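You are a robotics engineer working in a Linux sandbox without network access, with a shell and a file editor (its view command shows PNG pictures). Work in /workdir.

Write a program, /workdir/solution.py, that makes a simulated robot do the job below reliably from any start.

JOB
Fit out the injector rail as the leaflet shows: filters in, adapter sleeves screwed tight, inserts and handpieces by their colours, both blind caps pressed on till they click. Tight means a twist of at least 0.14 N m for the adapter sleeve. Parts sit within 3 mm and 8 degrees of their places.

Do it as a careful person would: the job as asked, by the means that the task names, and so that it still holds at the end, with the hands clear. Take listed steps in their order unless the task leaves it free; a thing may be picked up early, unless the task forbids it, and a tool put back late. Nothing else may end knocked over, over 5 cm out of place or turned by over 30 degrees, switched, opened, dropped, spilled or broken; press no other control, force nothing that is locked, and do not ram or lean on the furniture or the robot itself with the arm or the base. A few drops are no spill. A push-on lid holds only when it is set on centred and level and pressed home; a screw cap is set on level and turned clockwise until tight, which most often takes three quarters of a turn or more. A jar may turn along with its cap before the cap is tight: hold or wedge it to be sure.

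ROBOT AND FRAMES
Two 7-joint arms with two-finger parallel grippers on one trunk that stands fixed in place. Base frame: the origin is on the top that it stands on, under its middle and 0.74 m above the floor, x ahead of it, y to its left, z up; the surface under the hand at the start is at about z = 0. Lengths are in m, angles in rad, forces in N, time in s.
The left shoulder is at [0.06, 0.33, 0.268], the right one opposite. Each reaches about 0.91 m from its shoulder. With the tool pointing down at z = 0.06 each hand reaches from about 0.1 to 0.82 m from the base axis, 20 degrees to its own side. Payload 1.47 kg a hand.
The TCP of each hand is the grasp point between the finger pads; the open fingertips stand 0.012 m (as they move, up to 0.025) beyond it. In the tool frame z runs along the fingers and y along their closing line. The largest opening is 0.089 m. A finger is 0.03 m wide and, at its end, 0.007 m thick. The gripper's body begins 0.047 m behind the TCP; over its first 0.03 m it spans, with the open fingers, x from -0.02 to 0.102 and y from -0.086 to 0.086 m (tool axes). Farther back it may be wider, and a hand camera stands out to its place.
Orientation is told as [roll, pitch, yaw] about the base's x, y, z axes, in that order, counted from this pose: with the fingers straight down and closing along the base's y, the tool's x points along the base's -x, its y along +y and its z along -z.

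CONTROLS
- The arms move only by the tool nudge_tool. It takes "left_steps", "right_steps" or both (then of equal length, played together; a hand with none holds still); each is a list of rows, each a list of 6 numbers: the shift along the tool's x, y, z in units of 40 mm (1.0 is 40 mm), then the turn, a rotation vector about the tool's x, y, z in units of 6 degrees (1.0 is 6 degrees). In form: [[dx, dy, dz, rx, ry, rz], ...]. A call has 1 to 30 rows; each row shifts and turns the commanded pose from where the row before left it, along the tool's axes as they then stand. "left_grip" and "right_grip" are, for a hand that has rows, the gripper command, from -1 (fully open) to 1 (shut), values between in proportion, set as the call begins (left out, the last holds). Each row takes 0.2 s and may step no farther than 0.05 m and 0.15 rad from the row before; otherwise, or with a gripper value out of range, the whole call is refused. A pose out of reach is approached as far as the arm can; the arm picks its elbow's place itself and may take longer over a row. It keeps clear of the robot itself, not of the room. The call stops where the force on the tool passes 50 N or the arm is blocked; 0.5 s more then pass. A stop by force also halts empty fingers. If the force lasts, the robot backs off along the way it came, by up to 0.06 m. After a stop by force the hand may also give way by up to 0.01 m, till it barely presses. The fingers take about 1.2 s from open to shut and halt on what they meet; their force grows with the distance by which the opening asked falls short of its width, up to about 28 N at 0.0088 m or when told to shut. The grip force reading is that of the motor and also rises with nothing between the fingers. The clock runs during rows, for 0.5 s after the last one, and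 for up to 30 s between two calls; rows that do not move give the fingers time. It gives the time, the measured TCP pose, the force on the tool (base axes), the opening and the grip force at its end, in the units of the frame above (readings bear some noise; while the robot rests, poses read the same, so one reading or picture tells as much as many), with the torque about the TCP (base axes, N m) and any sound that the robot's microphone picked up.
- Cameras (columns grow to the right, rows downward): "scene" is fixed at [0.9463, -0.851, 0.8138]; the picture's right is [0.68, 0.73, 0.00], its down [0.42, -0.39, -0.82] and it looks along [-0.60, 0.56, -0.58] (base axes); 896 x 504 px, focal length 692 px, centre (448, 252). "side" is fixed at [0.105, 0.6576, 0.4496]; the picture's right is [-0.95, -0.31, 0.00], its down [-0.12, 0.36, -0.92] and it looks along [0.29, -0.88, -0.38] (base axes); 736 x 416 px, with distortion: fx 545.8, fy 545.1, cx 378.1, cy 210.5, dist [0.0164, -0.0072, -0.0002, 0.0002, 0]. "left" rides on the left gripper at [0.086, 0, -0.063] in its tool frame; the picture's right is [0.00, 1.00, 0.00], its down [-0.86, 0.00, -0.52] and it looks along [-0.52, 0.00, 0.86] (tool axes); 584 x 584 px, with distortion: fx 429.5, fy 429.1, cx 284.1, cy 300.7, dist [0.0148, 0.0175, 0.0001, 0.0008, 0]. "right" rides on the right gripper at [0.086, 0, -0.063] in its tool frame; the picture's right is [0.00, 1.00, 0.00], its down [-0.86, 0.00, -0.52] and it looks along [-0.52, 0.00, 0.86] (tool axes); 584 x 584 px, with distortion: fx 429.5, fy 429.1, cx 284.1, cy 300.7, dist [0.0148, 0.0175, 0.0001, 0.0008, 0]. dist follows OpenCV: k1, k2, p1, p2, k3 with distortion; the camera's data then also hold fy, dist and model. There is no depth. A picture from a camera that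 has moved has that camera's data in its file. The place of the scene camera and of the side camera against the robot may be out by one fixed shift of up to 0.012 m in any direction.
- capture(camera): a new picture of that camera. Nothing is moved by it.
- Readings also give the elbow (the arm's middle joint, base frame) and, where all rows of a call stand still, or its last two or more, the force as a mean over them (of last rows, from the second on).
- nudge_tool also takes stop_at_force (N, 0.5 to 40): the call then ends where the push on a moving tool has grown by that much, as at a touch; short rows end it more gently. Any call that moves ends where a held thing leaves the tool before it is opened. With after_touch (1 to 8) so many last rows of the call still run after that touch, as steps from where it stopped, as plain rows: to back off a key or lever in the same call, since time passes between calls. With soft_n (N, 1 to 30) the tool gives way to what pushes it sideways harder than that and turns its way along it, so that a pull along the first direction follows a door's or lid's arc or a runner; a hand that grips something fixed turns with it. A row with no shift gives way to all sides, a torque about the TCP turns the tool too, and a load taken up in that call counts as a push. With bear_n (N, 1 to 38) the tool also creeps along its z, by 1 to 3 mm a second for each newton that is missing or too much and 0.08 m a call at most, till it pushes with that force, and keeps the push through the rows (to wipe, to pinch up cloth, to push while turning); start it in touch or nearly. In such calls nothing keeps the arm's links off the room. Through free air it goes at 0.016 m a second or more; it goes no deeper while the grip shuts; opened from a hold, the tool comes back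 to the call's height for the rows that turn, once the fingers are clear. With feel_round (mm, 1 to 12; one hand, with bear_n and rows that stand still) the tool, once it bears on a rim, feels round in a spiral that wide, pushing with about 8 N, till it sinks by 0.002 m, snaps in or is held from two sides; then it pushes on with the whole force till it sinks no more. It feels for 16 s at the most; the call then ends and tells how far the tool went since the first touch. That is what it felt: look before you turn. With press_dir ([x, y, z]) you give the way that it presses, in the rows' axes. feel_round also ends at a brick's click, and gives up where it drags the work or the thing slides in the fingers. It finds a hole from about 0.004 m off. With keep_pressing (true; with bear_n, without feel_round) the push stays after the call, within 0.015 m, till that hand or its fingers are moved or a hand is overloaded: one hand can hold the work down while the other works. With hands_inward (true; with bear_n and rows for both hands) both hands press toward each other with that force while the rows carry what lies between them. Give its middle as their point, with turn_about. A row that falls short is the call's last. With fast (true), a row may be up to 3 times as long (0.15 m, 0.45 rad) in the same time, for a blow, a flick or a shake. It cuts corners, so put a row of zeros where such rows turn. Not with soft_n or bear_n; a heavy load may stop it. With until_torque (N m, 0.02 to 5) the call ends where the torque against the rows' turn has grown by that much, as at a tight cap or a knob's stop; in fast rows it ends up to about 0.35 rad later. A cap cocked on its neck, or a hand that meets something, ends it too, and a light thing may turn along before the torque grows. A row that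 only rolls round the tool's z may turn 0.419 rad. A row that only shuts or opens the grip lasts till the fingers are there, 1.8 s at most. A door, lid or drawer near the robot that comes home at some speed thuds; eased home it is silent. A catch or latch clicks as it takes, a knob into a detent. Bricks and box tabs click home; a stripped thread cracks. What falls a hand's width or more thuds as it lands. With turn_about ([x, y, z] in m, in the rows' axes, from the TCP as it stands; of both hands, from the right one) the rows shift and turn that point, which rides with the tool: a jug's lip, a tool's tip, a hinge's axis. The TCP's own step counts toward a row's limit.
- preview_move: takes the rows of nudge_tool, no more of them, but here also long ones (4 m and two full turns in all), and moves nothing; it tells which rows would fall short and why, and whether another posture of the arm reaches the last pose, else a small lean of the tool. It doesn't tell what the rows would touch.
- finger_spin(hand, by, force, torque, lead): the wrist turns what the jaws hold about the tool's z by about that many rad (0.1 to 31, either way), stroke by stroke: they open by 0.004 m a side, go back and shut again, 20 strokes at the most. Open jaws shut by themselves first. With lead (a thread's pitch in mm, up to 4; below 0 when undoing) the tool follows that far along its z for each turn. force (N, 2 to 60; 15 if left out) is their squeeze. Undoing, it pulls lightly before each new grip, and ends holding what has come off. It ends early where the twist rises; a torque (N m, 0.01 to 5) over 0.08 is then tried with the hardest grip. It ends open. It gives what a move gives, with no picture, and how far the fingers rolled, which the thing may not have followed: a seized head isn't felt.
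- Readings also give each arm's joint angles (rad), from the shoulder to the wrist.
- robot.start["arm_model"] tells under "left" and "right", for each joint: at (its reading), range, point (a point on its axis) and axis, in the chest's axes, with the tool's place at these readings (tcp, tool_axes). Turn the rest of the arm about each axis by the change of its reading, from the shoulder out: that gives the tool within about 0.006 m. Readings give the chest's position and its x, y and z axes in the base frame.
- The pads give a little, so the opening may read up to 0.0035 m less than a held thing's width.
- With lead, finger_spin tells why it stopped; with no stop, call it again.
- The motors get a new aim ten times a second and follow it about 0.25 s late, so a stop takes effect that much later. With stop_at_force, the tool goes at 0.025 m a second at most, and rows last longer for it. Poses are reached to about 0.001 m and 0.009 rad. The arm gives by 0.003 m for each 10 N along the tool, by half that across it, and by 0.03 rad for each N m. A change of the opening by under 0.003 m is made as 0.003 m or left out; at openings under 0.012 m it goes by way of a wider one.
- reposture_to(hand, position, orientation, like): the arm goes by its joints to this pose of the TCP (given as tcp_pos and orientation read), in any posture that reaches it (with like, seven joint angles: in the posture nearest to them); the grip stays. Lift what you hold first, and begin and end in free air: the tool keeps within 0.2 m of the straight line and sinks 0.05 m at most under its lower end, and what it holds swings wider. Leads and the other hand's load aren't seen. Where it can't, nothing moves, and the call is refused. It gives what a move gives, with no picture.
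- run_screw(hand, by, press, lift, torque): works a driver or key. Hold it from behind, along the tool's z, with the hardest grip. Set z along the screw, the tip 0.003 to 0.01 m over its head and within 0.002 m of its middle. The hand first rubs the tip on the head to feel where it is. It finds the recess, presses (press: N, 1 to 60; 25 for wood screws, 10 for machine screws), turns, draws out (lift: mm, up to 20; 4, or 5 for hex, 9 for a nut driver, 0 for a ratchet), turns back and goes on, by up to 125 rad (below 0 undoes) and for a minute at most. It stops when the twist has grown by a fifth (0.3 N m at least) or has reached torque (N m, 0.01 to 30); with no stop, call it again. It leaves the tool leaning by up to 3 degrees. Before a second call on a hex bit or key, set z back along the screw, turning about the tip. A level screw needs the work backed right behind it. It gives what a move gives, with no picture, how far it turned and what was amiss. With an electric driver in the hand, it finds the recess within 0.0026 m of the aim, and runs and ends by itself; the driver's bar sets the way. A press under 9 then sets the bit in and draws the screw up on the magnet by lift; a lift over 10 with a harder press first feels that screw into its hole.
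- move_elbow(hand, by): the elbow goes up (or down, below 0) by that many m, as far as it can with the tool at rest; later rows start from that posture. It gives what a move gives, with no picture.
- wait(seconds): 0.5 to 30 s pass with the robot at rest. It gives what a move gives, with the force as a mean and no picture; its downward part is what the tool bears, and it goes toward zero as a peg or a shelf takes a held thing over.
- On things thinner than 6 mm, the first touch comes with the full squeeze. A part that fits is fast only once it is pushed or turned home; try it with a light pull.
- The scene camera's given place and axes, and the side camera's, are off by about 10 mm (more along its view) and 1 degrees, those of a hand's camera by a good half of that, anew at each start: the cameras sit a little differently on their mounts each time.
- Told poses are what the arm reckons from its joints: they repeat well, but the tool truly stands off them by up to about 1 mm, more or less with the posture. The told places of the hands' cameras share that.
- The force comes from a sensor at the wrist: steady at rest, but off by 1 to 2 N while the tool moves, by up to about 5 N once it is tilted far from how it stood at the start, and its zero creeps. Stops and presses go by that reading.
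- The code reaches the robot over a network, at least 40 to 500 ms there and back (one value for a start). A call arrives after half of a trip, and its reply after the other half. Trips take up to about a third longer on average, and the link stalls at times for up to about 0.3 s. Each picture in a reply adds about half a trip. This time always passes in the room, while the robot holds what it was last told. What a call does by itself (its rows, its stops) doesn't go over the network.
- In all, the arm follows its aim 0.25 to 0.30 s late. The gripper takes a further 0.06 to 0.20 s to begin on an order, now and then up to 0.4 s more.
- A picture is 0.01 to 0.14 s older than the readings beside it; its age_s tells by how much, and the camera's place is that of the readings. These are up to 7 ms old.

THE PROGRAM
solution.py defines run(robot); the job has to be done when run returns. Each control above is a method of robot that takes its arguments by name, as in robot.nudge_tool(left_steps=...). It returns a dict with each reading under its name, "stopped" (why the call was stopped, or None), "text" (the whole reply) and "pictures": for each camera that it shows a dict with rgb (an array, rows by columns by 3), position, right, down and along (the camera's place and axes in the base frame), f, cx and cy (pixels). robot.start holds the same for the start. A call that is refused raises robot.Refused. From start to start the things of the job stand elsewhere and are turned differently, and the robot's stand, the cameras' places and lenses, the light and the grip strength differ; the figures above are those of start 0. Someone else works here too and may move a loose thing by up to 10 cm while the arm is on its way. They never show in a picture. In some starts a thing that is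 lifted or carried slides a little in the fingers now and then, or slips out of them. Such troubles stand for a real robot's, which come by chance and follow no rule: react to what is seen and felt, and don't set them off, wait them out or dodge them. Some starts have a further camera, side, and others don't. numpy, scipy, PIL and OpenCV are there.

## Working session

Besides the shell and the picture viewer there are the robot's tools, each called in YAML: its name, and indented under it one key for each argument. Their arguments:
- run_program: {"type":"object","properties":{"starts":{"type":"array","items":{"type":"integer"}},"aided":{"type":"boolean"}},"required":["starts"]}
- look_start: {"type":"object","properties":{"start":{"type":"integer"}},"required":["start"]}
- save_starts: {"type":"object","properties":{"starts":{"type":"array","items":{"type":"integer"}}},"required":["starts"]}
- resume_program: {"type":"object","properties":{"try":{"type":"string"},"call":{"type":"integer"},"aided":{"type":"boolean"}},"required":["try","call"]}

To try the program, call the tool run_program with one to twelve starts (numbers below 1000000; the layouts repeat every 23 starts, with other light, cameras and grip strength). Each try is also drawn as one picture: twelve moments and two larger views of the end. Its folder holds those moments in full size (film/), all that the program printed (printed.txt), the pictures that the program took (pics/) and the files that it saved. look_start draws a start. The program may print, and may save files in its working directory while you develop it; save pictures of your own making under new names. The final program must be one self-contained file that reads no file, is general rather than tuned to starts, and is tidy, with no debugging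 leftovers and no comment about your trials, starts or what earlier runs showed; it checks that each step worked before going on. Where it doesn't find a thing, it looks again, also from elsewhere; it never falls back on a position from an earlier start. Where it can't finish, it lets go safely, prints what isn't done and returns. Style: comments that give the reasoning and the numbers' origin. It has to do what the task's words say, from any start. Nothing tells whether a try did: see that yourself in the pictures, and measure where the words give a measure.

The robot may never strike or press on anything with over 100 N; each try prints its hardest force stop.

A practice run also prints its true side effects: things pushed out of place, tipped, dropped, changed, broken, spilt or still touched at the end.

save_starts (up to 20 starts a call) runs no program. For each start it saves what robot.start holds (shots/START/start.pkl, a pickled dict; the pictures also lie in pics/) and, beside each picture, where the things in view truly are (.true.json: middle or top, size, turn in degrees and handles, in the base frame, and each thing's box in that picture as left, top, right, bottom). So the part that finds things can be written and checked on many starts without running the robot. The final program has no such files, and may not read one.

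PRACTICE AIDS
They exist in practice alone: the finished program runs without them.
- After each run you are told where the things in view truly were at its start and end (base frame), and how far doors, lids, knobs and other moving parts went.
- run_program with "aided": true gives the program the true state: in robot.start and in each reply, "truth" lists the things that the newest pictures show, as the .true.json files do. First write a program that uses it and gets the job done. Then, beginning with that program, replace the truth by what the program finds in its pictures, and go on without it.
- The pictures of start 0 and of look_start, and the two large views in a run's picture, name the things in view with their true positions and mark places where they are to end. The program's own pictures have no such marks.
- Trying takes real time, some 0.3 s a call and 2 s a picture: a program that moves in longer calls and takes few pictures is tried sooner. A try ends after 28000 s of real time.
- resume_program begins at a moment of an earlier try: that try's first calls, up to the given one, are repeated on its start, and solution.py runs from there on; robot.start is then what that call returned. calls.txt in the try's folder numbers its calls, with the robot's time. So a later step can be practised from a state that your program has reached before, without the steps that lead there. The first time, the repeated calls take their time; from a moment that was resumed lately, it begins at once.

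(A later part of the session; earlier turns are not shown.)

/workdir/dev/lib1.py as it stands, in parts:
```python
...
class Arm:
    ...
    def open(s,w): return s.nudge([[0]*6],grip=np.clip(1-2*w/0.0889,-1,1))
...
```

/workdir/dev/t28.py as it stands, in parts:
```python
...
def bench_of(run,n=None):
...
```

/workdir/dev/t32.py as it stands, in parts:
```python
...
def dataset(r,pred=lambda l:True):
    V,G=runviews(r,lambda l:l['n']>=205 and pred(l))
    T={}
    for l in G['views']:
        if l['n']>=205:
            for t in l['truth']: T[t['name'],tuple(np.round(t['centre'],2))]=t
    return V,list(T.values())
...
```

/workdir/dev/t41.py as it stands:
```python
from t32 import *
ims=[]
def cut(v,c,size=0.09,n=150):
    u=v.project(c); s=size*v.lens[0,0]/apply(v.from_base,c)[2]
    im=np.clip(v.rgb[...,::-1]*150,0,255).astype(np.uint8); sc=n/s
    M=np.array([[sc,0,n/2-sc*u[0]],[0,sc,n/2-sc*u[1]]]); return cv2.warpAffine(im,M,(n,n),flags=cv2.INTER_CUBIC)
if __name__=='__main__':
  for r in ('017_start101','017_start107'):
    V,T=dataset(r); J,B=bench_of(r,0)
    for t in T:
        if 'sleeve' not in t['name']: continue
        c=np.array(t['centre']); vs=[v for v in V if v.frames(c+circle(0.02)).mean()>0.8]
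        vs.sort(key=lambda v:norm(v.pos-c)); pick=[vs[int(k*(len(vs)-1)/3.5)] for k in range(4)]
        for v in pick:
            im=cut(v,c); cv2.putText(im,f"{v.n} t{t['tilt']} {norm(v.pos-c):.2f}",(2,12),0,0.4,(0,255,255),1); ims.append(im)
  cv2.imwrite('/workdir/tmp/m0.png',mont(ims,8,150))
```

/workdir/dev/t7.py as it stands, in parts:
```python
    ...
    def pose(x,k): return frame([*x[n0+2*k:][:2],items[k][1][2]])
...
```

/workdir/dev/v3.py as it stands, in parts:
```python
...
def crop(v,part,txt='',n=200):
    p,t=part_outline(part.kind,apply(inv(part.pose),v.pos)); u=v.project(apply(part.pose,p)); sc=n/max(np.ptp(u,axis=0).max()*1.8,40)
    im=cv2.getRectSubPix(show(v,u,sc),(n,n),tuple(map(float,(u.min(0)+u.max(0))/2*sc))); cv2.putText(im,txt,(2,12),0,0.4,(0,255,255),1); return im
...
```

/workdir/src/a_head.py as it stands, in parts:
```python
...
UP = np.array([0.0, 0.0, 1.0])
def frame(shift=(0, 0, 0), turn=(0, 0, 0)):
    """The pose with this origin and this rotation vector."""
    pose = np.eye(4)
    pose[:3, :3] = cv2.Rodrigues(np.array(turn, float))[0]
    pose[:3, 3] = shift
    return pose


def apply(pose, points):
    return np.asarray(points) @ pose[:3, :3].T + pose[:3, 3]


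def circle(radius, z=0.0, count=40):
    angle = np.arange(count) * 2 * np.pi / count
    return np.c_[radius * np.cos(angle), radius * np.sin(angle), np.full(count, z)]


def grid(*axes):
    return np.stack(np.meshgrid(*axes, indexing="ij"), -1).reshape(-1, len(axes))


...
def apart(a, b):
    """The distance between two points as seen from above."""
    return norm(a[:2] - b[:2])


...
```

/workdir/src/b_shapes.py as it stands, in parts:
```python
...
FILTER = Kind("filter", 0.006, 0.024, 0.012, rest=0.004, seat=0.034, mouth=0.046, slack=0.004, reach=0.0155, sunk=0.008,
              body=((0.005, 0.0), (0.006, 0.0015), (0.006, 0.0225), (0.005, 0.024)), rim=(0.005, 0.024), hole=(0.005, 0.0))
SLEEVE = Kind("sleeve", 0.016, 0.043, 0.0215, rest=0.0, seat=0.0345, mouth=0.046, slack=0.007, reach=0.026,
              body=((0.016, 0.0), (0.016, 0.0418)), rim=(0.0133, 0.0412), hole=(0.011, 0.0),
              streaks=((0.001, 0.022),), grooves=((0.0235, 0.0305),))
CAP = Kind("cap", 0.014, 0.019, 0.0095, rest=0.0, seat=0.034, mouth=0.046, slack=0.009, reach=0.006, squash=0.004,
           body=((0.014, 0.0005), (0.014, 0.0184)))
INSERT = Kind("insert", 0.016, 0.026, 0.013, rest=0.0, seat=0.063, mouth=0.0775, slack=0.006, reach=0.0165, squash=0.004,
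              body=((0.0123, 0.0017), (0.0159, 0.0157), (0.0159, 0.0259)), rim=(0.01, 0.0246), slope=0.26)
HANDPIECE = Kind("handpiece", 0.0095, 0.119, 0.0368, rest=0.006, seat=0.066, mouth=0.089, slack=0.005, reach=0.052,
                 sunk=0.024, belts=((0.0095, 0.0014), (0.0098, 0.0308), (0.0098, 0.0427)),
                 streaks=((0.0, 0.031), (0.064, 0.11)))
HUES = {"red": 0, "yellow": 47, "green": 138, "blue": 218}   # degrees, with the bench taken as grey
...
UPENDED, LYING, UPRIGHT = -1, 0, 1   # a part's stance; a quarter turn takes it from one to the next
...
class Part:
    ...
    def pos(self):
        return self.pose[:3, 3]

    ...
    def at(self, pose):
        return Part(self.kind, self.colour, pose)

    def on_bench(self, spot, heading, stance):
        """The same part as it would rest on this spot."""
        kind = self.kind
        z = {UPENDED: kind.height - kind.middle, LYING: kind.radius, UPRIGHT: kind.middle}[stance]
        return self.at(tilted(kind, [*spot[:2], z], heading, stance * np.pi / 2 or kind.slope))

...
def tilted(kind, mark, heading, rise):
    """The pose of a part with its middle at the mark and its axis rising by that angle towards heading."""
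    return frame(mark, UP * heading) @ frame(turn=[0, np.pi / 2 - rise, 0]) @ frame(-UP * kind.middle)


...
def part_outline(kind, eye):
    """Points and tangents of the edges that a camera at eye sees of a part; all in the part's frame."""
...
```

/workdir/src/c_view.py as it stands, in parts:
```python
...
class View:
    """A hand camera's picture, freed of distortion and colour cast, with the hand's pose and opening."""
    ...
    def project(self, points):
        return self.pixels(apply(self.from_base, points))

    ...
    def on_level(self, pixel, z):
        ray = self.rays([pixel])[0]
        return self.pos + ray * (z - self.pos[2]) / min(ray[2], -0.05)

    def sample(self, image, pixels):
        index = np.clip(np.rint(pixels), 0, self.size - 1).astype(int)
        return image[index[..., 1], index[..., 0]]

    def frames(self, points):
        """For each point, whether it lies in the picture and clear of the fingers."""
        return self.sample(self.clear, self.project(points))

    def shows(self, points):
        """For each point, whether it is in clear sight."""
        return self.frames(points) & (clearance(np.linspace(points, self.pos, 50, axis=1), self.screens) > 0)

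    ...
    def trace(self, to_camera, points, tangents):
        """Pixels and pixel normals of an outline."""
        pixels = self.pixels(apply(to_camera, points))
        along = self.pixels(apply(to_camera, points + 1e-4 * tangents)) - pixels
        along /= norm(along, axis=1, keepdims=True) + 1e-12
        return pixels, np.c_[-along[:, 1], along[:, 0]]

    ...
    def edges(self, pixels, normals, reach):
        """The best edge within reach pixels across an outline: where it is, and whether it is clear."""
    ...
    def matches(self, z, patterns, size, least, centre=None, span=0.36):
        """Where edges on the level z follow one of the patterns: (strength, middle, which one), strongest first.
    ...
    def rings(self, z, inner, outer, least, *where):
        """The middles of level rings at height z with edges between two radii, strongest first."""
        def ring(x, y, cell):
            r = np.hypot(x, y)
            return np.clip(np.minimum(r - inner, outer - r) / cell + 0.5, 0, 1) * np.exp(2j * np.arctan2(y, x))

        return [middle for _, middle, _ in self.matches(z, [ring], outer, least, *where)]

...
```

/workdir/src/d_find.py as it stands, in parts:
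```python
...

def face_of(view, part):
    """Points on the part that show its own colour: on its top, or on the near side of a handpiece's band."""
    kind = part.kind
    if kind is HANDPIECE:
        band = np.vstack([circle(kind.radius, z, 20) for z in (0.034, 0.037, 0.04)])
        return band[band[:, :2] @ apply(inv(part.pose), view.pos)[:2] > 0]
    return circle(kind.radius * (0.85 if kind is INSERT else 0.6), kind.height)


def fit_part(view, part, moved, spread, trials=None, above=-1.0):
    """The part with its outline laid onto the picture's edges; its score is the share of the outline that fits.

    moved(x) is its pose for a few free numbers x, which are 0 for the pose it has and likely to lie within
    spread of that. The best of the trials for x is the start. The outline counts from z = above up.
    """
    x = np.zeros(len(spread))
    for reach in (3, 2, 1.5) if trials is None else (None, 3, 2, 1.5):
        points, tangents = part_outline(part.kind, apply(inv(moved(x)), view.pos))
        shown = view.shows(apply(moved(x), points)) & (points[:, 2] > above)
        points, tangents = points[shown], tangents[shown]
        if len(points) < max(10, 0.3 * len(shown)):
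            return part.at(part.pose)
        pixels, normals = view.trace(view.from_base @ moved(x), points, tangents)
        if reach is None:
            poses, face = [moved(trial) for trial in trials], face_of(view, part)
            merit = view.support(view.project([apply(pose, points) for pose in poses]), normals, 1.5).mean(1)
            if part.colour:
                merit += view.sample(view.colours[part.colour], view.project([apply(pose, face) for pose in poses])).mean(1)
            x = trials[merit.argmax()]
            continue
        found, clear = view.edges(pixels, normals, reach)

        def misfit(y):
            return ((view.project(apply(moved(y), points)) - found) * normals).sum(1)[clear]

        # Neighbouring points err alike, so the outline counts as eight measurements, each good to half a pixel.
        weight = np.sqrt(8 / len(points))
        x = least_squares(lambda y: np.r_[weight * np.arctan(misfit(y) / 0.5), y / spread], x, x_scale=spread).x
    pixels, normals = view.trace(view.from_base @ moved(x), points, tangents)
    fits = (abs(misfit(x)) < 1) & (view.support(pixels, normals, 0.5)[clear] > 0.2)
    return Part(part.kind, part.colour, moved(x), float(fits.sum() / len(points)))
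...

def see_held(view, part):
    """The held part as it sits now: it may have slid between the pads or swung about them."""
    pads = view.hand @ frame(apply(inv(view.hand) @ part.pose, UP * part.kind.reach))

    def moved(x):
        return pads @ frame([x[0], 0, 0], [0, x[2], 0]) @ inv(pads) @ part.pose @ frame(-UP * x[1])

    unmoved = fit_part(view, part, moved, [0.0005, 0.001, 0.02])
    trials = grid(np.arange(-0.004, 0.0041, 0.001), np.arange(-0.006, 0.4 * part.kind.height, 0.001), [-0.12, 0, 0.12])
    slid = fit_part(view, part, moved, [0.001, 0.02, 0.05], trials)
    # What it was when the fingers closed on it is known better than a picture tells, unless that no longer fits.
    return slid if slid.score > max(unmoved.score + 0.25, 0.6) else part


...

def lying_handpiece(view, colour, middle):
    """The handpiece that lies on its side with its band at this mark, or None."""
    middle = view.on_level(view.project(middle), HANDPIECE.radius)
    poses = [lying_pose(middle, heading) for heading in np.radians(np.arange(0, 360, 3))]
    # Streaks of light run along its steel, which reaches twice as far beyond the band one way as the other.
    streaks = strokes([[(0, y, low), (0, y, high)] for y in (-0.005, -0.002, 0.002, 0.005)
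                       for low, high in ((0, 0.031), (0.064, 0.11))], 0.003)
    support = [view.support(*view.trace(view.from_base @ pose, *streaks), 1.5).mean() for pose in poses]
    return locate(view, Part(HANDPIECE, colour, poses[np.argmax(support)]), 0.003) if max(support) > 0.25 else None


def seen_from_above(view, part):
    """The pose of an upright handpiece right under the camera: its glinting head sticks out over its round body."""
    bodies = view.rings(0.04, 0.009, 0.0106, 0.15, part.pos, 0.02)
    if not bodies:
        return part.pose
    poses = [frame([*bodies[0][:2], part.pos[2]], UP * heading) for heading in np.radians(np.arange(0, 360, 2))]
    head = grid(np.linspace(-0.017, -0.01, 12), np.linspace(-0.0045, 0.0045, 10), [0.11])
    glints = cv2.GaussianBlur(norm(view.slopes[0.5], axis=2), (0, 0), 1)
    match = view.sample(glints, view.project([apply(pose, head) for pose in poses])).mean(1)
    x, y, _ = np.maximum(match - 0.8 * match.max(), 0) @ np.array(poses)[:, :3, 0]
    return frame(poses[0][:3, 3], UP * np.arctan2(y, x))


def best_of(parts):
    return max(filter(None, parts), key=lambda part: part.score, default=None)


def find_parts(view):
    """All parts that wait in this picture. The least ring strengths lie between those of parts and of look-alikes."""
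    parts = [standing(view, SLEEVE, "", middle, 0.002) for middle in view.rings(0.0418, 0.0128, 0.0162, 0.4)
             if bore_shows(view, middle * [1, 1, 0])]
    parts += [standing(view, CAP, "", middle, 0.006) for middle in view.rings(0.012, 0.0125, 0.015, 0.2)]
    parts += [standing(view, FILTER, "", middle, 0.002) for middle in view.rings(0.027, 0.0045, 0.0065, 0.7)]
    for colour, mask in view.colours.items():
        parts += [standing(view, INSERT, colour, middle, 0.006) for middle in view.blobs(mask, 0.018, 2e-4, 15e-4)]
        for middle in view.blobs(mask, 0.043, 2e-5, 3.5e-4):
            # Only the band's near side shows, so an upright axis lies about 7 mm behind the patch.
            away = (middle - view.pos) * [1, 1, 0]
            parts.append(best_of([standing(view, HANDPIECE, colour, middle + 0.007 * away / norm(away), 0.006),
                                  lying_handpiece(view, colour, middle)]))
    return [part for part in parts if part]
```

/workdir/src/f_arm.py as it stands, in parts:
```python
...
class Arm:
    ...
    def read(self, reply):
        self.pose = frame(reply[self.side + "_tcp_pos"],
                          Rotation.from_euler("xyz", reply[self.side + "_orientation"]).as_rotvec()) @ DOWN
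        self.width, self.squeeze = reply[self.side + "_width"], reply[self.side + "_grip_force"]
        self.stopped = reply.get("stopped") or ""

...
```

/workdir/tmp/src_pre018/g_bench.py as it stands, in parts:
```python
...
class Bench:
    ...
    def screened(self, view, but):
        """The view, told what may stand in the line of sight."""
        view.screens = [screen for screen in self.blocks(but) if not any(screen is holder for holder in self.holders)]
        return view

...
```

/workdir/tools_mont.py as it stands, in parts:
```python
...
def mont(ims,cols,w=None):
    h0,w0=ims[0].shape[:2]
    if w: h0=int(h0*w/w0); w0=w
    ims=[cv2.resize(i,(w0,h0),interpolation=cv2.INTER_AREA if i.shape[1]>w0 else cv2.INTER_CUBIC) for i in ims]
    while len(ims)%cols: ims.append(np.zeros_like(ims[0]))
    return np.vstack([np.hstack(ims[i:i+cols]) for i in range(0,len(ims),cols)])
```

```bash
cd /workdir && python3 - <<'E'
p='src/b_shapes.py'
open(p,'a').write('''

def markings(kind, eye):
    """The lines on a part's steel where it faces the eye: points and tangents of the streaks, and of the grooves."""
    ring = circle(kind.radius, count=24)
    ring = ring[ring @ eye > 0.8 * kind.radius * norm(eye[:2])]
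    found = []
    for stretches, tangents in ((kind.streaks, np.tile(UP, (len(ring), 1))), (kind.grooves, np.cross(UP, ring) / kind.radius)):
        levels = [z for low, high in stretches for z in np.arange(low + 0.001, high, 0.0015)]
        if levels:
            found.append((np.vstack([ring + UP * z for z in levels]), np.tile(tangents, (len(levels), 1))))
    return found


def lying_pattern(kind, heading):
    """The edges of a lying part as seen from above, in the form that View.matches takes."""
    def pattern(x, y, cell):
        turned = (x + 1j * y) * np.exp(-1j * heading)
        z, off = turned.real + kind.middle, abs(turned.imag)
        streaks, crossings = ((off < 0.7 * kind.radius) * sum((low < z) & (z < high) for low, high in stretches)
                              for stretches in (kind.streaks, kind.grooves + ends))
        sides = (abs(off - kind.radius) < max(cell, 0.001)) & (z > 0) & (z < kind.height)
        return (crossings - streaks - sides) * np.exp(2j * heading)

    ends = ((-0.002, 0.001), (kind.height - 0.001, kind.height + 0.002))
    return pattern
''')
p='src/d_find.py'; s=open(p).read()
a=s.index('def face_of('); b=s.index('def see_held(')
new='''def face_of(view, part):
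    """Points that show the part's own colour: on the end that is up, or on the near side of its middle."""
    kind = part.kind
    if kind is HANDPIECE or part.stance == LYING:
        ring, eye = circle(kind.radius, kind.middle, 20), apply(inv(part.pose), view.pos)[:2]
        return np.vstack([ring[ring[:, :2] @ eye > 0.2 * kind.radius * norm(eye)] + UP * z for z in (-0.003, 0, 0.003)])
    return circle(kind.radius * (0.85 if kind is INSERT else 0.6), kind.height if part.stance == UPRIGHT else 0)


def marking_support(view, kind, poses):
    """For a part in each of these like poses, how well its streaks show, and how well its grooves."""
    support = []
    for points, tangents in markings(kind, apply(inv(poses[0]), view.pos)):
        _, normals = view.trace(view.from_base @ poses[0], points, tangents)
        support.append(view.support(view.project([apply(pose, points) for pose in poses]), normals, 1.5).mean(1))
    return np.array(support).reshape(-1, len(poses))


def fit_part(view, part, moved, spread, trials=None, above=-1.0):
    """The part with its outline laid onto the picture's edges; its score is the share of the outline that fits.

    moved(x) is its pose for a few free numbers x, which are 0 for the pose it has and likely to lie within
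    spread of that. The best of the trials for x is the start. The outline counts from z = above up.
    """
    x = np.zeros(len(spread))
    for reach in (3, 2, 1.5) if trials is None else (None, 3, 2, 1.5):
        points, tangents = part_outline(part.kind, apply(inv(moved(x)), view.pos))
        shown = view.shows(apply(moved(x), points)) & (points[:, 2] > above)
        points, tangents = points[shown], tangents[shown]
        if len(points) < max(10, 0.3 * len(shown)):
            return part.at(part.pose)
        pixels, normals = view.trace(view.from_base @ moved(x), points, tangents)
        if reach is None:
            poses, face = [moved(trial) for trial in trials], face_of(view, part)
            merit = view.support(view.project([apply(pose, points) for pose in poses]), normals, 1.5).mean(1)
            if part.colour:
                merit += view.sample(view.colours[part.colour], view.project([apply(pose, face) for pose in poses])).mean(1)
            elif part.stance == LYING:
                merit += 0.3 * marking_support(view, part.kind, poses).sum(0)
            x = trials[merit.argmax()]
            continue
        found, clear = view.edges(pixels, normals, reach)

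        def misfit(y):
            return ((view.project(apply(moved(y), points)) - found) * normals).sum(1)[clear]

        # Neighbouring points err alike, so the outline counts as eight measurements, each good to half a pixel.
        weight = np.sqrt(8 / len(points))
        x = least_squares(lambda y: np.r_[weight * np.arctan(misfit(y) / 0.5), y / spread], x, x_scale=spread).x
    pixels, normals = view.trace(view.from_base @ moved(x), points, tangents)
    fits = (abs(misfit(x)) < 1) & (view.support(pixels, normals, 0.5)[clear] > 0.2)
    return Part(part.kind, part.colour, moved(x), float(fits.sum() / len(points)))


def darker(view, part, inner, outer, z):
    """How bright a small circle across the part's axis is against a wider one."""
    inside, outside = (view.sample(view.grey, view.project(apply(part.pose, circle(r, z)))) for r in (inner, outer))
    return np.percentile(inside, 5) / np.percentile(outside, 25)


def bore_shows(view, sleeve):
    """Whether a standing sleeve's bore shows dark in its floor; it does to 25 or 35 degrees off the axis."""
    return darker(view, sleeve, 0.0015, 0.006, 0.028 if sleeve.stance == UPRIGHT else 0.025) < 0.6


def coloured_like(view, part):
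    """Whether the picture's colours at the part's place are those of its kind."""
    kind, face = part.kind, apply(part.pose, face_of(view, part))
    grey = view.at(view.grey, face)
    if len(grey) <= 0.3 * len(face):
        return False
    if kind is HANDPIECE:
        # Bare steel follows the band; an empty insert would be coloured there too.
        beyond = view.sample(view.colours[part.colour], view.project(face + 0.014 * part.pose[:3, 2]))
        return view.at(view.colours[part.colour], face).mean() > 0.5 and beyond.mean() < 0.25
    if kind is INSERT:
        return view.at(view.colours[part.colour], face).mean() > 0.8
    if view.at(view.vivid, face).mean() > 0.3:
        return False
    if kind is CAP:
        return np.percentile(grey, 90) < 0.5
    if kind is FILTER and part.stance == LYING:
        red, _, blue = view.at(view.rgb, face).mean(0)
        return grey.mean() > 0.75 and red > 1.04 * blue     # it is cream: 8 % redder than the bench
    if kind is FILTER:
        return np.percentile(grey, 10) > 0.75
    if part.stance == LYING:
        return marking_support(view, kind, [part.pose]).min() > 0.1
    rim = view.at(view.grey, part.pos * [1, 1, 0] + circle(0.0148, part.mark[2] + kind.middle))
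    return len(rim) > 10 and np.percentile(rim, 75) > 0.65


def looks_like(view, part):
    """Whether the part's outline fits well enough and its colours are right."""
    least = 0.45
    if part.kind is SLEEVE and (part.stance == LYING or bore_shows(view, part)):
        least = 0.3     # its steel may hardly stand out from the bench
    elif part.kind is CAP and part.mark[2] < 0.02:
        least = 0.75    # on the grey bench it shows nearly all of its outline, other black things up to 0.7 of it
    return part.score >= least and coloured_like(view, part)


def locate(view, part, within):
    """The part as this picture shows it, if it is within that distance of where it is thought to be; or None."""
    kind = part.kind
    step = max(0.001, 1.5 * norm(part.mark - view.pos) / view.lens[0, 0])
    span = np.linspace(-within, within, 1 + 2 * int(np.ceil(within / step)))
    if part.stance == LYING:
        seen = fit_lying(view, part, span)
    else:
        hidden = -1     # the height up to which it is sunk in its holder or its seat
        if part.stance == UPRIGHT and part.pos[2] > 0.002:
            hidden = kind.sunk if part.pos[2] < 0.02 else 0 if kind in (SLEEVE, CAP) else kind.mouth - kind.seat
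        seen = fit_part(view, part, lambda x: frame([*x, 0]) @ part.pose, [0.01, 0.01], grid(span, span), hidden)
    return seen if looks_like(view, seen) else None


def fit_lying(view, part, span):
    """A part is most often flat on the bench, but one end of a long handpiece may rest on something."""
    kind = part.kind

    def moved(x):
        shift, turn, lift, tilt = np.r_[x[:2], 0], x[2], *np.r_[x[3:], 0, 0][:2]
        mark = view.on_level(view.project(part.mark + shift), kind.radius + lift)
        return tilted(kind, mark, part.heading + turn, kind.slope + tilt)

    seen = fit_part(view, part, moved, [0.01, 0.01, 0.2], grid(span, span, [-0.12, 0, 0.12]))
    if seen.score > 0.6 or kind is not HANDPIECE:
        return seen
    trials = grid(span[::2], span[::2], [-0.1, 0, 0.1], [0.008, 0.016, 0.024, 0.032], [-0.4, -0.2, 0, 0.2, 0.4])
    propped = fit_part(view, part, moved, [0.01, 0.01, 0.2, 0.02, 0.3], trials)
    return propped if propped.score > seen.score + 0.2 else seen


def either_way_up(view, part, within):
    """As locate, for a part that has fallen and may now be the other way round."""
    heading, stance = part.heading + np.pi * (part.stance == LYING), -part.stance
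    ways = [locate(view, way, within) for way in (part, part.on_bench(part.mark, heading, stance))]
    if part.kind is CAP and stance != LYING:
        # Both ways have one outline, but the hole is darker than the rim.
        return next((way for way in filter(None, ways) if (way.stance == UPENDED) == (
            darker(view, way, 0.005, 0.012, CAP.height * (way.stance == UPRIGHT)) < 0.6)), None)
    return best_of(ways)


'''
s=s[:a]+new+s[b:]
a=s.index('def lying_handpiece('); b=s.index('def seen_from_above(')
new='''def lying_handpiece(view, colour, middle):
    """The handpiece that lies on its side with its band at this mark, or None."""
    middle = view.on_level(view.project(middle), HANDPIECE.radius)
    poses = [tilted(HANDPIECE, middle, heading, 0) for heading in np.radians(np.arange(0, 360, 3))]
    # Streaks of light run along its steel, which reaches twice as far beyond the band one way as the other.
    support = [marking_support(view, HANDPIECE, [pose]).mean() for pose in poses]
    return locate(view, Part(HANDPIECE, colour, poses[np.argmax(support)]), 0.003) if max(support) > 0.25 else None


'''
s=s[:a]+new+s[b:]
s=s.replace('if bore_shows(view, middle * [1, 1, 0])]','if bore_shows(view, Part(SLEEVE, "", frame(middle * [1, 1, 0])))]')
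s+='''

def find_fallen(view, kind, colour):
    """The short parts of this sort that lie on their side or stand on their head in this picture."""
    sort, headings = Part(kind, colour, np.eye(4)), np.radians(np.arange(0, 360, 15))
    patterns = [lying_pattern(kind, heading) for heading in headings]
    guesses = [sort.on_bench(middle, headings[k], LYING)
               for _, middle, k in view.matches(1.3 * kind.radius, patterns, 0.7 * kind.height, 0.2)]
    if kind is not FILTER:  # which is alike at both ends
        guesses += [sort.on_bench(middle, 0, UPENDED)
                    for middle in view.rings(kind.height, 0.7 * kind.radius, kind.radius, 0.2)]
    return [either_way_up(view, guess, 0.006) for guess in guesses if coloured_like(view, guess)]
'''
open(p,'w').write(s)
E
cd dev && cat > t43.py <<'E'
from t41 import *
K={'filter':FILTER,'sleeve':SLEEVE,'insert':INSERT}
def bench2(r):
    import t28
    J,B=bench_of(r,0); B.loose=[p for p in B.loose if p.kind is HANDPIECE]; return J,B
if __name__=='__main__':
  name=sys.argv[1]; kind=K[name]
  for r in ('017_start101','017_start107'):
    V,T=dataset(r,lambda l:l['hand'][2,3]>0.25); J,B=bench2(r); T=[t for t in T if name in t['name']]; V=V[::2]
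    res={i:[] for i in range(len(T))}; fp=[]; t0=time.time()
    for v in V:
        B.screened(v,B.loose)
        F=[p for c in (HUES if kind is INSERT else ['']) for p in find_fallen(v,kind,c) if p]
        for i,t in enumerate(T):
            c=np.array(t['centre']); m=[p for p in F if apart(p.mark,c)<0.008]; F=[p for p in F if p not in m]
            if m: p=best_of(m); res[i].append(f'{"ULI"[1-p.stance]}{np.degrees(p.heading):.0f}/{apart(p.mark,c)*1e3:.0f}/{p.score:.1f}')
            elif v.frames(c+circle(0.025)).all() and apart(v.pos,c)<0.25: res[i].append(f'MISS{v.n}'+('' if v.shows(c+circle(0.02)).all() else 's'))
        fp+=[f'{v.n}:{"ULI"[1-p.stance]}{p.mark[:2].round(2)}{p.score:.2f}' for p in F]
    for i,t in enumerate(T): print(t['centre'],t['tilt'],' '.join(res[i]))
    print('FP',len(fp),' '.join(fp[:14]),f'{(time.time()-t0)/len(V):.1f}s')
E
python3 t43.py sleeve & python3 t43.py filter > /tmp/f.txt; wait; cat /tmp/f.txt
```

```text
[0.443, 0.057, 0.015] 90 MISS220s MISS290s
[0.307, 0.035, 0.015] 90 MISS215 MISS220 MISS278 MISS290
[0.375, -0.223, 0.015] 90 MISS205 MISS215
[0.415, 0.015, 0.015] 90 MISS215 MISS220 MISS278 MISS290
FP 13 210:I[0.26 0.02]0.46 215:L[0.29 0.  ]0.42 215:L[ 0.46 -0.15]0.59 215:I[ 0.37 -0.21]0.51 215:U[ 0.37 -0.21]0.48 220:I[0.35 0.39]0.45 220:I[0.26 0.01]0.46 220:I[0.31 0.05]0.49 242:U[0.38 0.13]0.47 242:U[0.27 0.52]0.57 278:L[ 0.29 -0.24]0.49 278:I[ 0.26 -0.22]0.55 290:I[ 0.27 -0.28]0.62 3.6s
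[0.207, 0.142, 0.016] 90 MISS210 MISS220
[0.435, -0.093, 0.022] 180 I-0/0/0.7 I-0/1/0.5 I-0/2/0.7 I-0/1/0.7 I-0/0/0.7
[0.241, 0.07, 0.022] 0 U-0/0/0.6 U-0/0/0.7 I-0/3/0.8
[0.312, -0.183, 0.015] 90 MISS205 MISS215 MISS229 MISS290
FP 35 205:I[ 0.26 -0.17]0.53 205:I[0.26 0.  ]0.46 210:L[0.21 0.16]0.38 210:U[ 0.34 -0.01]0.46 210:I[0.26 0.02]0.46 215:L[ 0.44 -0.07]0.47 215:L[ 0.45 -0.09]0.46 215:U[ 0.26 -0.05]0.52 215:I[0.26 0.  ]0.60 215:U[ 0.27 -0.11]0.52 215:I[ 0.27 -0.17]0.50 215:I[ 0.27 -0.29]0.55 220:L[0.35 0.4 ]0.47 220:I[0.26 0.02]0.53 3.2s
[0.447, 0.016, 0.006] 90 L82/4/0.6 L87/2/0.7
[0.33, 0.166, 0.006] 90 L102/2/0.6 L102/2/0.7 MISS290
[0.298, 0.004, 0.006] 90 MISS210s L151/1/0.6 MISS220s L-29/0/0.5 MISS290s
[0.419, -0.177, 0.006] 90 L152/0/0.5 L152/1/0.5
FP 11 220:L[0.35 0.41]0.56 220:L[0.29 0.46]0.59 242:L[0.38 0.7 ]0.47 242:L[0.29 0.6 ]0.48 242:L[0.3  0.76]0.67 242:L[0.37 0.55]0.48 242:L[0.36 0.51]0.50 266:L[0.37 0.53]0.52 266:L[0.7  0.57]0.49 266:L[0.7  0.62]0.51 266:L[0.7 0.6]0.50 2.8s
[0.45, -0.052, 0.006] 90 L83/2/0.7 L84/0/0.6 MISS278s L83/1/0.5
[0.43, 0.068, 0.006] 90 L133/0/0.5 L129/1/0.5
[0.35, 0.039, 0.006] 90 L132/4/0.5 L129/1/0.6 L129/1/0.6 L128/1/0.7
[0.267, 0.082, 0.006] 90 MISS210 L86/1/0.8 L89/6/0.5 L87/1/0.6
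FP 5 229:L[ 0.32 -0.18]0.65 254:L[0.29 0.6 ]0.50 254:L[0.36 0.53]0.58 254:L[0.36 0.56]0.48 254:L[0.37 0.59]0.61 3.0s
```

```bash
cd /workdir/dev && cat > t44.py <<'E'
from t43 import *
kind=SLEEVE; ims=[]
for r in ('017_start101','017_start107'):
    V,T=dataset(r,lambda l:l['n'] in (215,220,290,205)); J,B=bench2(r); T=[t for t in T if 'sleeve' in t['name'] and t['tilt']==90]
    H=np.radians(np.arange(0,360,15))
    for v in V:
        M=v.matches(1.3*kind.radius,[lying_pattern(kind,h) for h in H],0.7*kind.height,0.1)
        for t in T:
            c=np.array(t['centre'])
            if not(v.frames(c+circle(0.025)).all() and apart(v.pos,c)<0.25): continue
            m=[(i,s,p,k) for i,(s,p,k) in enumerate(M) if apart(p,c)<0.02]
            out=f'{v.n} {c[:2]} '
            for i,s,p,k in m[:1]:
                g=Part(kind,'',np.eye(4)).on_bench(p,H[k],LYING); out+=f'rank {i}/{len(M)} {s:.2f} off {(p-c)[:2]*1e3} h{k*15} sup {marking_support(v,kind,[g.pose]).ravel().round(2)}'
                f=fit_lying(v,g,np.linspace(-0.006,0.006,11)); out+=f' fit {(f.mark-c)[:2]*1e3} h{np.degrees(f.heading):.0f} {f.score:.2f} {marking_support(v,kind,[f.pose]).ravel().round(2)}'
                ims.append(crop(v,f,str(v.n),150))
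            print(out)
cv2.imwrite('/workdir/tmp/m0.png',mont(ims,8,150))
E
python3 t44.py
```

```text
205 [ 0.375 -0.223] rank 0/59 0.42 off [-4.9082 -0.9694] h270 sup [ 0.56 -0.36] fit [-5.9659 -0.8758] h-96 0.60 [ 0.55 -0.33]
215 [0.307 0.035] rank 3/76 0.39 off [  1.148  -13.6072] h255 sup [ 0.53 -0.35] fit [  0.0567 -16.911 ] h-112 0.42 [0.45 0.23]
215 [ 0.375 -0.223] rank 0/76 0.44 off [-0.0082 18.2588] h90 sup [0.64 0.35] fit [ 0.3512 18.6037] h86 0.27 [0.63 0.35]
215 [0.415 0.015] rank 1/76 0.44 off [-3.2888  3.3418] h285 sup [ 0.22 -0.28] fit [-0.8221 -1.1541] h-78 0.69 [ 0.43 -0.2 ]
220 [0.443 0.057] rank 0/35 0.52 off [-2.1113 15.004 ] h90 sup [ 0.62 -0.01] fit [-0.6557 18.4679] h88 0.36 [0.69 0.57]
220 [0.307 0.035] rank 1/35 0.50 off [ 0.1724 14.4167] h90 sup [0.57 0.04] fit [ 0.4646 18.4594] h85 0.26 [0.65 0.53]
220 [0.415 0.015] rank 4/35 0.43 off [-4.2079 13.6205] h105 sup [ 0.49 -0.05] fit [-5.0287 18.589 ] h101 0.34 [0.51 0.3 ]
290 [0.443 0.057] rank 0/57 0.49 off [ 0.2003 -1.1374] h270 sup [ 0.63 -0.22] fit [ 5.2421 -1.0549] h-92 0.36 [ 0.56 -0.13]
290 [0.307 0.035] rank 4/57 0.45 off [ 2.3091 17.5889] h90 sup [0.7  0.36] fit [ 2.7818 18.5947] h86 0.18 [0.71 0.41]
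290 [0.415 0.015] rank 1/57 0.48 off [-3.508  17.3024] h105 sup [0.65 0.4 ] fit [-0.2912 19.1327] h103 0.24 [0.64 0.32]
205 [ 0.312 -0.183] rank 0/63 0.43 off [ 1.1183 -3.4916] h150 sup [ 0.43 -0.22] fit [-2.4012 -4.0605] h148 0.40 [ 0.46 -0.16]
215 [ 0.312 -0.183] rank 1/65 0.39 off [-1.1672 -1.4075] h150 sup [ 0.41 -0.03] fit [-4.2144 -4.0243] h143 0.49 [ 0.3  -0.05]
220 [0.207 0.142] rank 0/42 0.47 off [ 6.447  13.8803] h75 sup [0.56 0.33] fit [ 7.1097 16.7977] h66 0.26 [0.67 0.47]
290 [ 0.312 -0.183] rank 0/53 0.42 off [-1.0121 -0.7313] h150 sup [0.37 0.06] fit [-3.0077 -3.5789] h149 0.60 [0.3  0.09]
```

```bash
cd /workdir/dev && cat > t45.py <<'E'
from t43 import *
HD={(0.443,0.057):268,(0.307,0.035):266,(0.375,-0.223):265,(0.415,0.015):282,(0.207,0.142):246,(0.312,-0.183):149}
def cases(pred):
    for r in ('017_start101','017_start107'):
        V,T=dataset(r,pred); J,B=bench2(r)
        for v in V:
            for t in T:
                c=np.array(t['centre'])
                if 'sleeve' in t['name'] and t['tilt']==90 and v.frames(c+circle(0.025)).mean()>0.8 and apart(v.pos,c)<0.25:
                    yield v,Part(SLEEVE,'',np.eye(4)).on_bench(c,np.radians(HD[tuple(t['centre'][:2])]),LYING)
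if __name__=='__main__':
    ims=[]
    for v,p in cases(lambda l:l['hand'][2,3]<0.25):
        if norm(v.pos-p.mark)<0.2:
            f=fit_lying(v,p,np.linspace(-0.008,0.008,17))
            print(v.n,(f.mark-p.mark)[:2]*1e3,f'{np.degrees(f.heading-p.heading)%360:.0f} {f.score:.2f}',marking_support(v,SLEEVE,[p.pose]).ravel().round(2))
            ims.append(crop(v,p,str(v.n),280))
    cv2.imwrite('/workdir/tmp/m0.png',mont(ims[:8],4,280))
E
python3 t45.py
```

```text
225 [ 0.1034 -1.3169] 360 0.22 [ 0.2  -0.22]
225 [-1.1043 -1.4624] 360 0.57 [0.21 0.21]
250 [-0.7131 -0.8115] 358 0.74 [0.8  0.27]
262 [ 0.1139 -2.3443] 0 0.55 [0.24 0.27]
274 [-0.6738 -1.4833] 359 0.71 [0.69 0.22]
274 [-0.4245 -0.8089] 359 0.60 [0.52 0.29]
280 [-0.2976 -0.7355] 358 0.68 [0.77 0.22]
286 [-0.5462 -0.8495] 2 0.50 [0.31 0.25]
292 [-0.1949 -0.1058] 359 0.50 [0.7  0.15]
292 [-0.0698 -0.4041] 359 0.49 [0.59 0.07]
231 [-0.6439  0.086 ] 354 0.50 [0.7  0.15]
274 [ 0.2462 -0.4358] 0 0.78 [0.43 0.2 ]
286 [ 0.0601 -0.4664] 0 0.63 [0.58 0.3 ]
292 [-0.3347  0.0331] 355 0.69 [0.47 0.22]
```

View /workdir/tmp/m0.png

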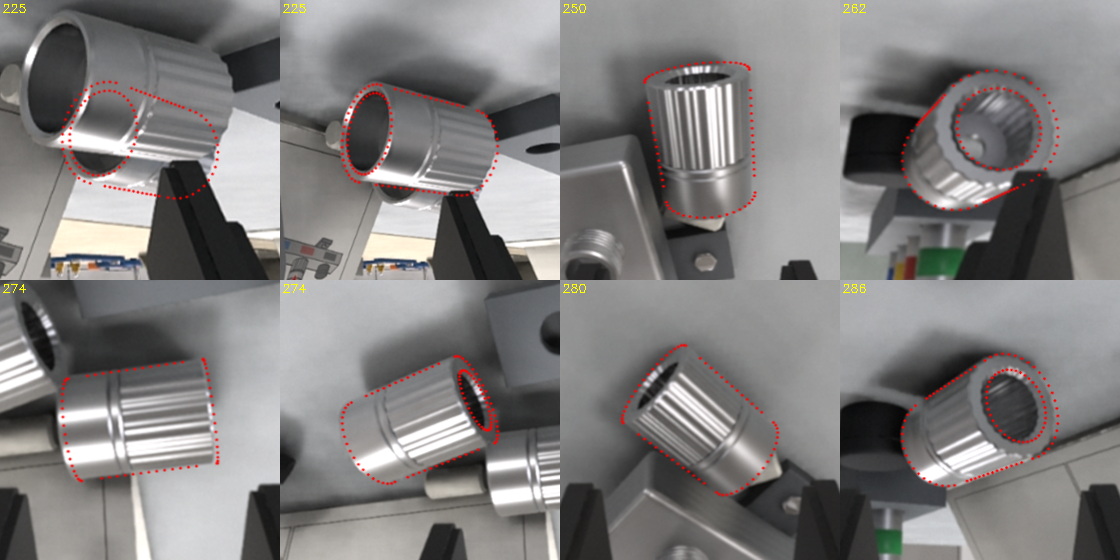

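```bash
cd /workdir && python3 - <<'E'
p='src/b_shapes.py'; s=open(p).read()
a=s.index('def lying_pattern(')
s=s[:a]+'''def lying_pattern(kind, heading):
    """The sides, streaks and ends of a lying part as seen from above, in the form that View.matches takes."""
    def pattern(x, y, cell):
        turned = (x + 1j * y) * np.exp(-1j * heading)
        beyond, off = abs(turned.real) - kind.height / 2, abs(turned.imag) / kind.radius
        sides = (beyond < 0) * np.maximum(abs(off - 1) * kind.radius < max(cell, 0.001), 0.3 * (off < 1) * bool(kind.streaks))
        ends = (abs(beyond) < 0.0015) & (off < 0.8)
        return (ends - sides) * np.exp(2j * heading)

    return pattern
'''
open(p,'w').write(s)
E
cd dev && cat > t44.py <<'E'
from t45 import *
kind=SLEEVE; ims=[]; H=np.radians(np.arange(0,180,15)); cache={}
def ms(view,poses,blur):
    support = []
    for points, tangents in markings(kind, apply(inv(poses[0]), view.pos)):
        _, normals = view.trace(view.from_base @ poses[0], points, tangents)
        support.append(view.support(view.project([apply(pose, points) for pose in poses]), normals, blur).mean(1))
    return np.array(support).ravel().round(2)
for v,p in cases(lambda l:l['hand'][2,3]>0.25 and l['n'] in (205,210,215,217,220,290,278,260)):
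    if id(v) not in cache: cache[id(v)]=v,v.matches(1.3*kind.radius,[lying_pattern(kind,h) for h in H],0.7*kind.height,0.1)
    M=cache[id(v)][1]; c=p.mark
    m=[(i,s,q,k) for i,(s,q,k) in enumerate(M) if apart(q,c)<0.02]; fl=p.on_bench(c,p.heading+np.pi,LYING)
    out=f'{v.n} {c[:2]} true {ms(v,[p.pose],0.5)} flip {ms(v,[fl.pose],0.5)}'
    for i,s,q,k in m[:1]:
        out+=f' #{i}/{len(M)} {s:.2f} off {apart(q,c)*1e3:.0f}'
        for h in (0,np.pi):
            g=p.on_bench(q,H[k]+h,LYING); f=fit_lying(v,g,np.linspace(-0.006,0.006,11))
            out+=f' | {apart(f.mark,c)*1e3:.0f} h{np.degrees(f.heading-p.heading+1)%360-57:.0f} {f.score:.2f} {marking_support(v,kind,[f.pose]).ravel().round(2)}'
    print(out)
E
python3 t44.py
```

```text
205 [ 0.375 -0.223] true [ 0.68 -0.39] flip [ 0.59 -0.74] #0/69 0.47 off 5 | 6 h179 0.60 [ 0.51 -0.63] | 6 h-1 0.60 [ 0.55 -0.34]
215 [0.307 0.035] true [ 0.49 -0.2 ] flip [ 0.43 -0.52] #2/94 0.42 off 5 | 1 h179 0.44 [ 0.52 -0.51] | 2 h-1 0.65 [ 0.56 -0.31]
215 [ 0.375 -0.223] true [ 0.72 -0.48] flip [ 0.52 -0.72] #1/94 0.45 off 2 | 6 h175 0.56 [ 0.38 -0.55] | 6 h-3 0.53 [ 0.53 -0.26]
215 [0.415 0.015] true [ 0.46 -0.32] flip [ 0.53 -0.53] #0/94 0.52 off 5 | 1 h179 0.63 [ 0.41 -0.47] | 1 h0 0.69 [ 0.43 -0.2 ]
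217 [0.443 0.057] true [ 0.27 -0.19] flip [ 0.44 -0.34] #2/64 0.41 off 2 | 1 h180 0.62 [ 0.38 -0.31] | 2 h0 0.63 [ 0.28 -0.2 ]
217 [0.307 0.035] true [ 0.41 -0.26] flip [ 0.47 -0.54] #1/64 0.46 off 9 | 10 h186 0.49 [ 0.51 -0.29] | 6 h6 0.40 [ 0.39 -0.45]
217 [ 0.375 -0.223] true [ 0.43 -0.25] flip [ 0.36 -0.39] #3/64 0.39 off 5 | 1 h181 0.48 [ 0.32 -0.37] | 2 h1 0.63 [ 0.39 -0.31]
217 [0.415 0.015] true [ 0.5  -0.55] flip [ 0.73 -0.64] #0/64 0.55 off 2 | 1 h180 0.72 [ 0.64 -0.65] | 9 h-3 0.40 [ 0.58 -0.42]
220 [0.443 0.057] true [ 0.63 -0.25] flip [ 0.63 -0.67] #1/40 0.49 off 4 | 1 h180 0.81 [ 0.55 -0.69] | 2 h-0 0.81 [ 0.69 -0.33]
220 [0.307 0.035] true [ 0.73 -0.01] flip [ 0.42 -0.68] #0/40 0.49 off 10 | 8 h178 0.37 [ 0.49 -0.62] | 2 h-2 0.69 [ 0.65 -0.35]
220 [0.415 0.015] true [ 0.67 -0.33] flip [ 0.52 -0.66] #2/40 0.39 off 17 | 19 h166 0.44 [ 0.22 -0.13] | 11 h-6 0.22 [ 0.61 -0.31]
278 [0.307 0.035] true [ 0.74 -0.35] flip [ 0.64 -0.77] #0/48 0.47 off 8 | 8 h178 0.44 [ 0.62 -0.73] | 9 h-2 0.43 [ 0.67 -0.65]
278 [0.415 0.015] true [ 0.6  -0.06] flip [ 0.4  -0.58] #1/48 0.47 off 2 | 1 h180 0.63 [ 0.45 -0.63] | 1 h-0 0.63 [ 0.62 -0.29]
290 [0.443 0.057] true [ 0.62 -0.06] flip [ 0.54 -0.66] #0/81 0.47 off 4 | 5 h181 0.37 [ 0.43 -0.55] | 5 h1 0.36 [ 0.55 -0.14]
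290 [0.307 0.035] true [ 0.49 -0.34] flip [ 0.61 -0.5 ] #2/81 0.44 off 2 | 5 h181 0.44 [ 0.44 -0.57] | 6 h2 0.47 [ 0.55 -0.38]
290 [0.415 0.015] true [ 0.72 -0.25] flip [ 0.53 -0.69] #1/81 0.47 off 1 | 0 h180 0.57 [ 0.54 -0.67] | 5 h-0 0.36 [ 0.64 -0.48]
205 [ 0.312 -0.183] true [0.51 0.05] flip [ 0.25 -0.44] #0/74 0.41 off 4 | 3 h-6 0.33 [ 0.52 -0.14] | 8 h174 0.38 [ 0.4 -0.5]
210 [0.207 0.142] true [ 0.64 -0.1 ] flip [ 0.33 -0.67] #0/46 0.38 off 6 | 13 h177 0.59 [ 0.22 -0.42] | 6 h-3 0.59 [ 0.47 -0.18]
215 [ 0.312 -0.183] true [0.44 0.04] flip [ 0.15 -0.3 ] #0/87 0.38 off 4 | 6 h-5 0.50 [ 0.3  -0.05] | 4 h176 0.59 [ 0.19 -0.36]
217 [0.207 0.142] true [ 0.63 -0.08] flip [ 0.32 -0.6 ] #0/89 0.42 off 7 | 12 h175 0.41 [ 0.3  -0.51] | 11 h-5 0.41 [ 0.44 -0.15]
217 [ 0.312 -0.183] true [ 0.41 -0.08] flip [ 0.2  -0.45] #1/89 0.40 off 6 | 0 h0 0.51 [ 0.5  -0.06] | 15 h173 0.33 [ 0.39 -0.33]
220 [0.207 0.142] true [ 0.78 -0.06] flip [ 0.53 -0.81] #0/45 0.38 off 7 | 6 h168 0.25 [ 0.35 -0.32] | 12 h-8 0.39 [ 0.48 -0.12]
260 [0.207 0.142] true [ 0.7  -0.03] flip [ 0.44 -0.76] #0/38 0.39 off 6 | 10 h179 0.23 [ 0.38 -0.57] | 7 h1 0.43 [ 0.54 -0.2 ]
290 [ 0.312 -0.183] true [0.38 0.1 ] flip [ 0.19 -0.36] #0/68 0.39 off 5 | 5 h-0 0.69 [0.3  0.08] | 5 h180 0.68 [ 0.14 -0.32]
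```

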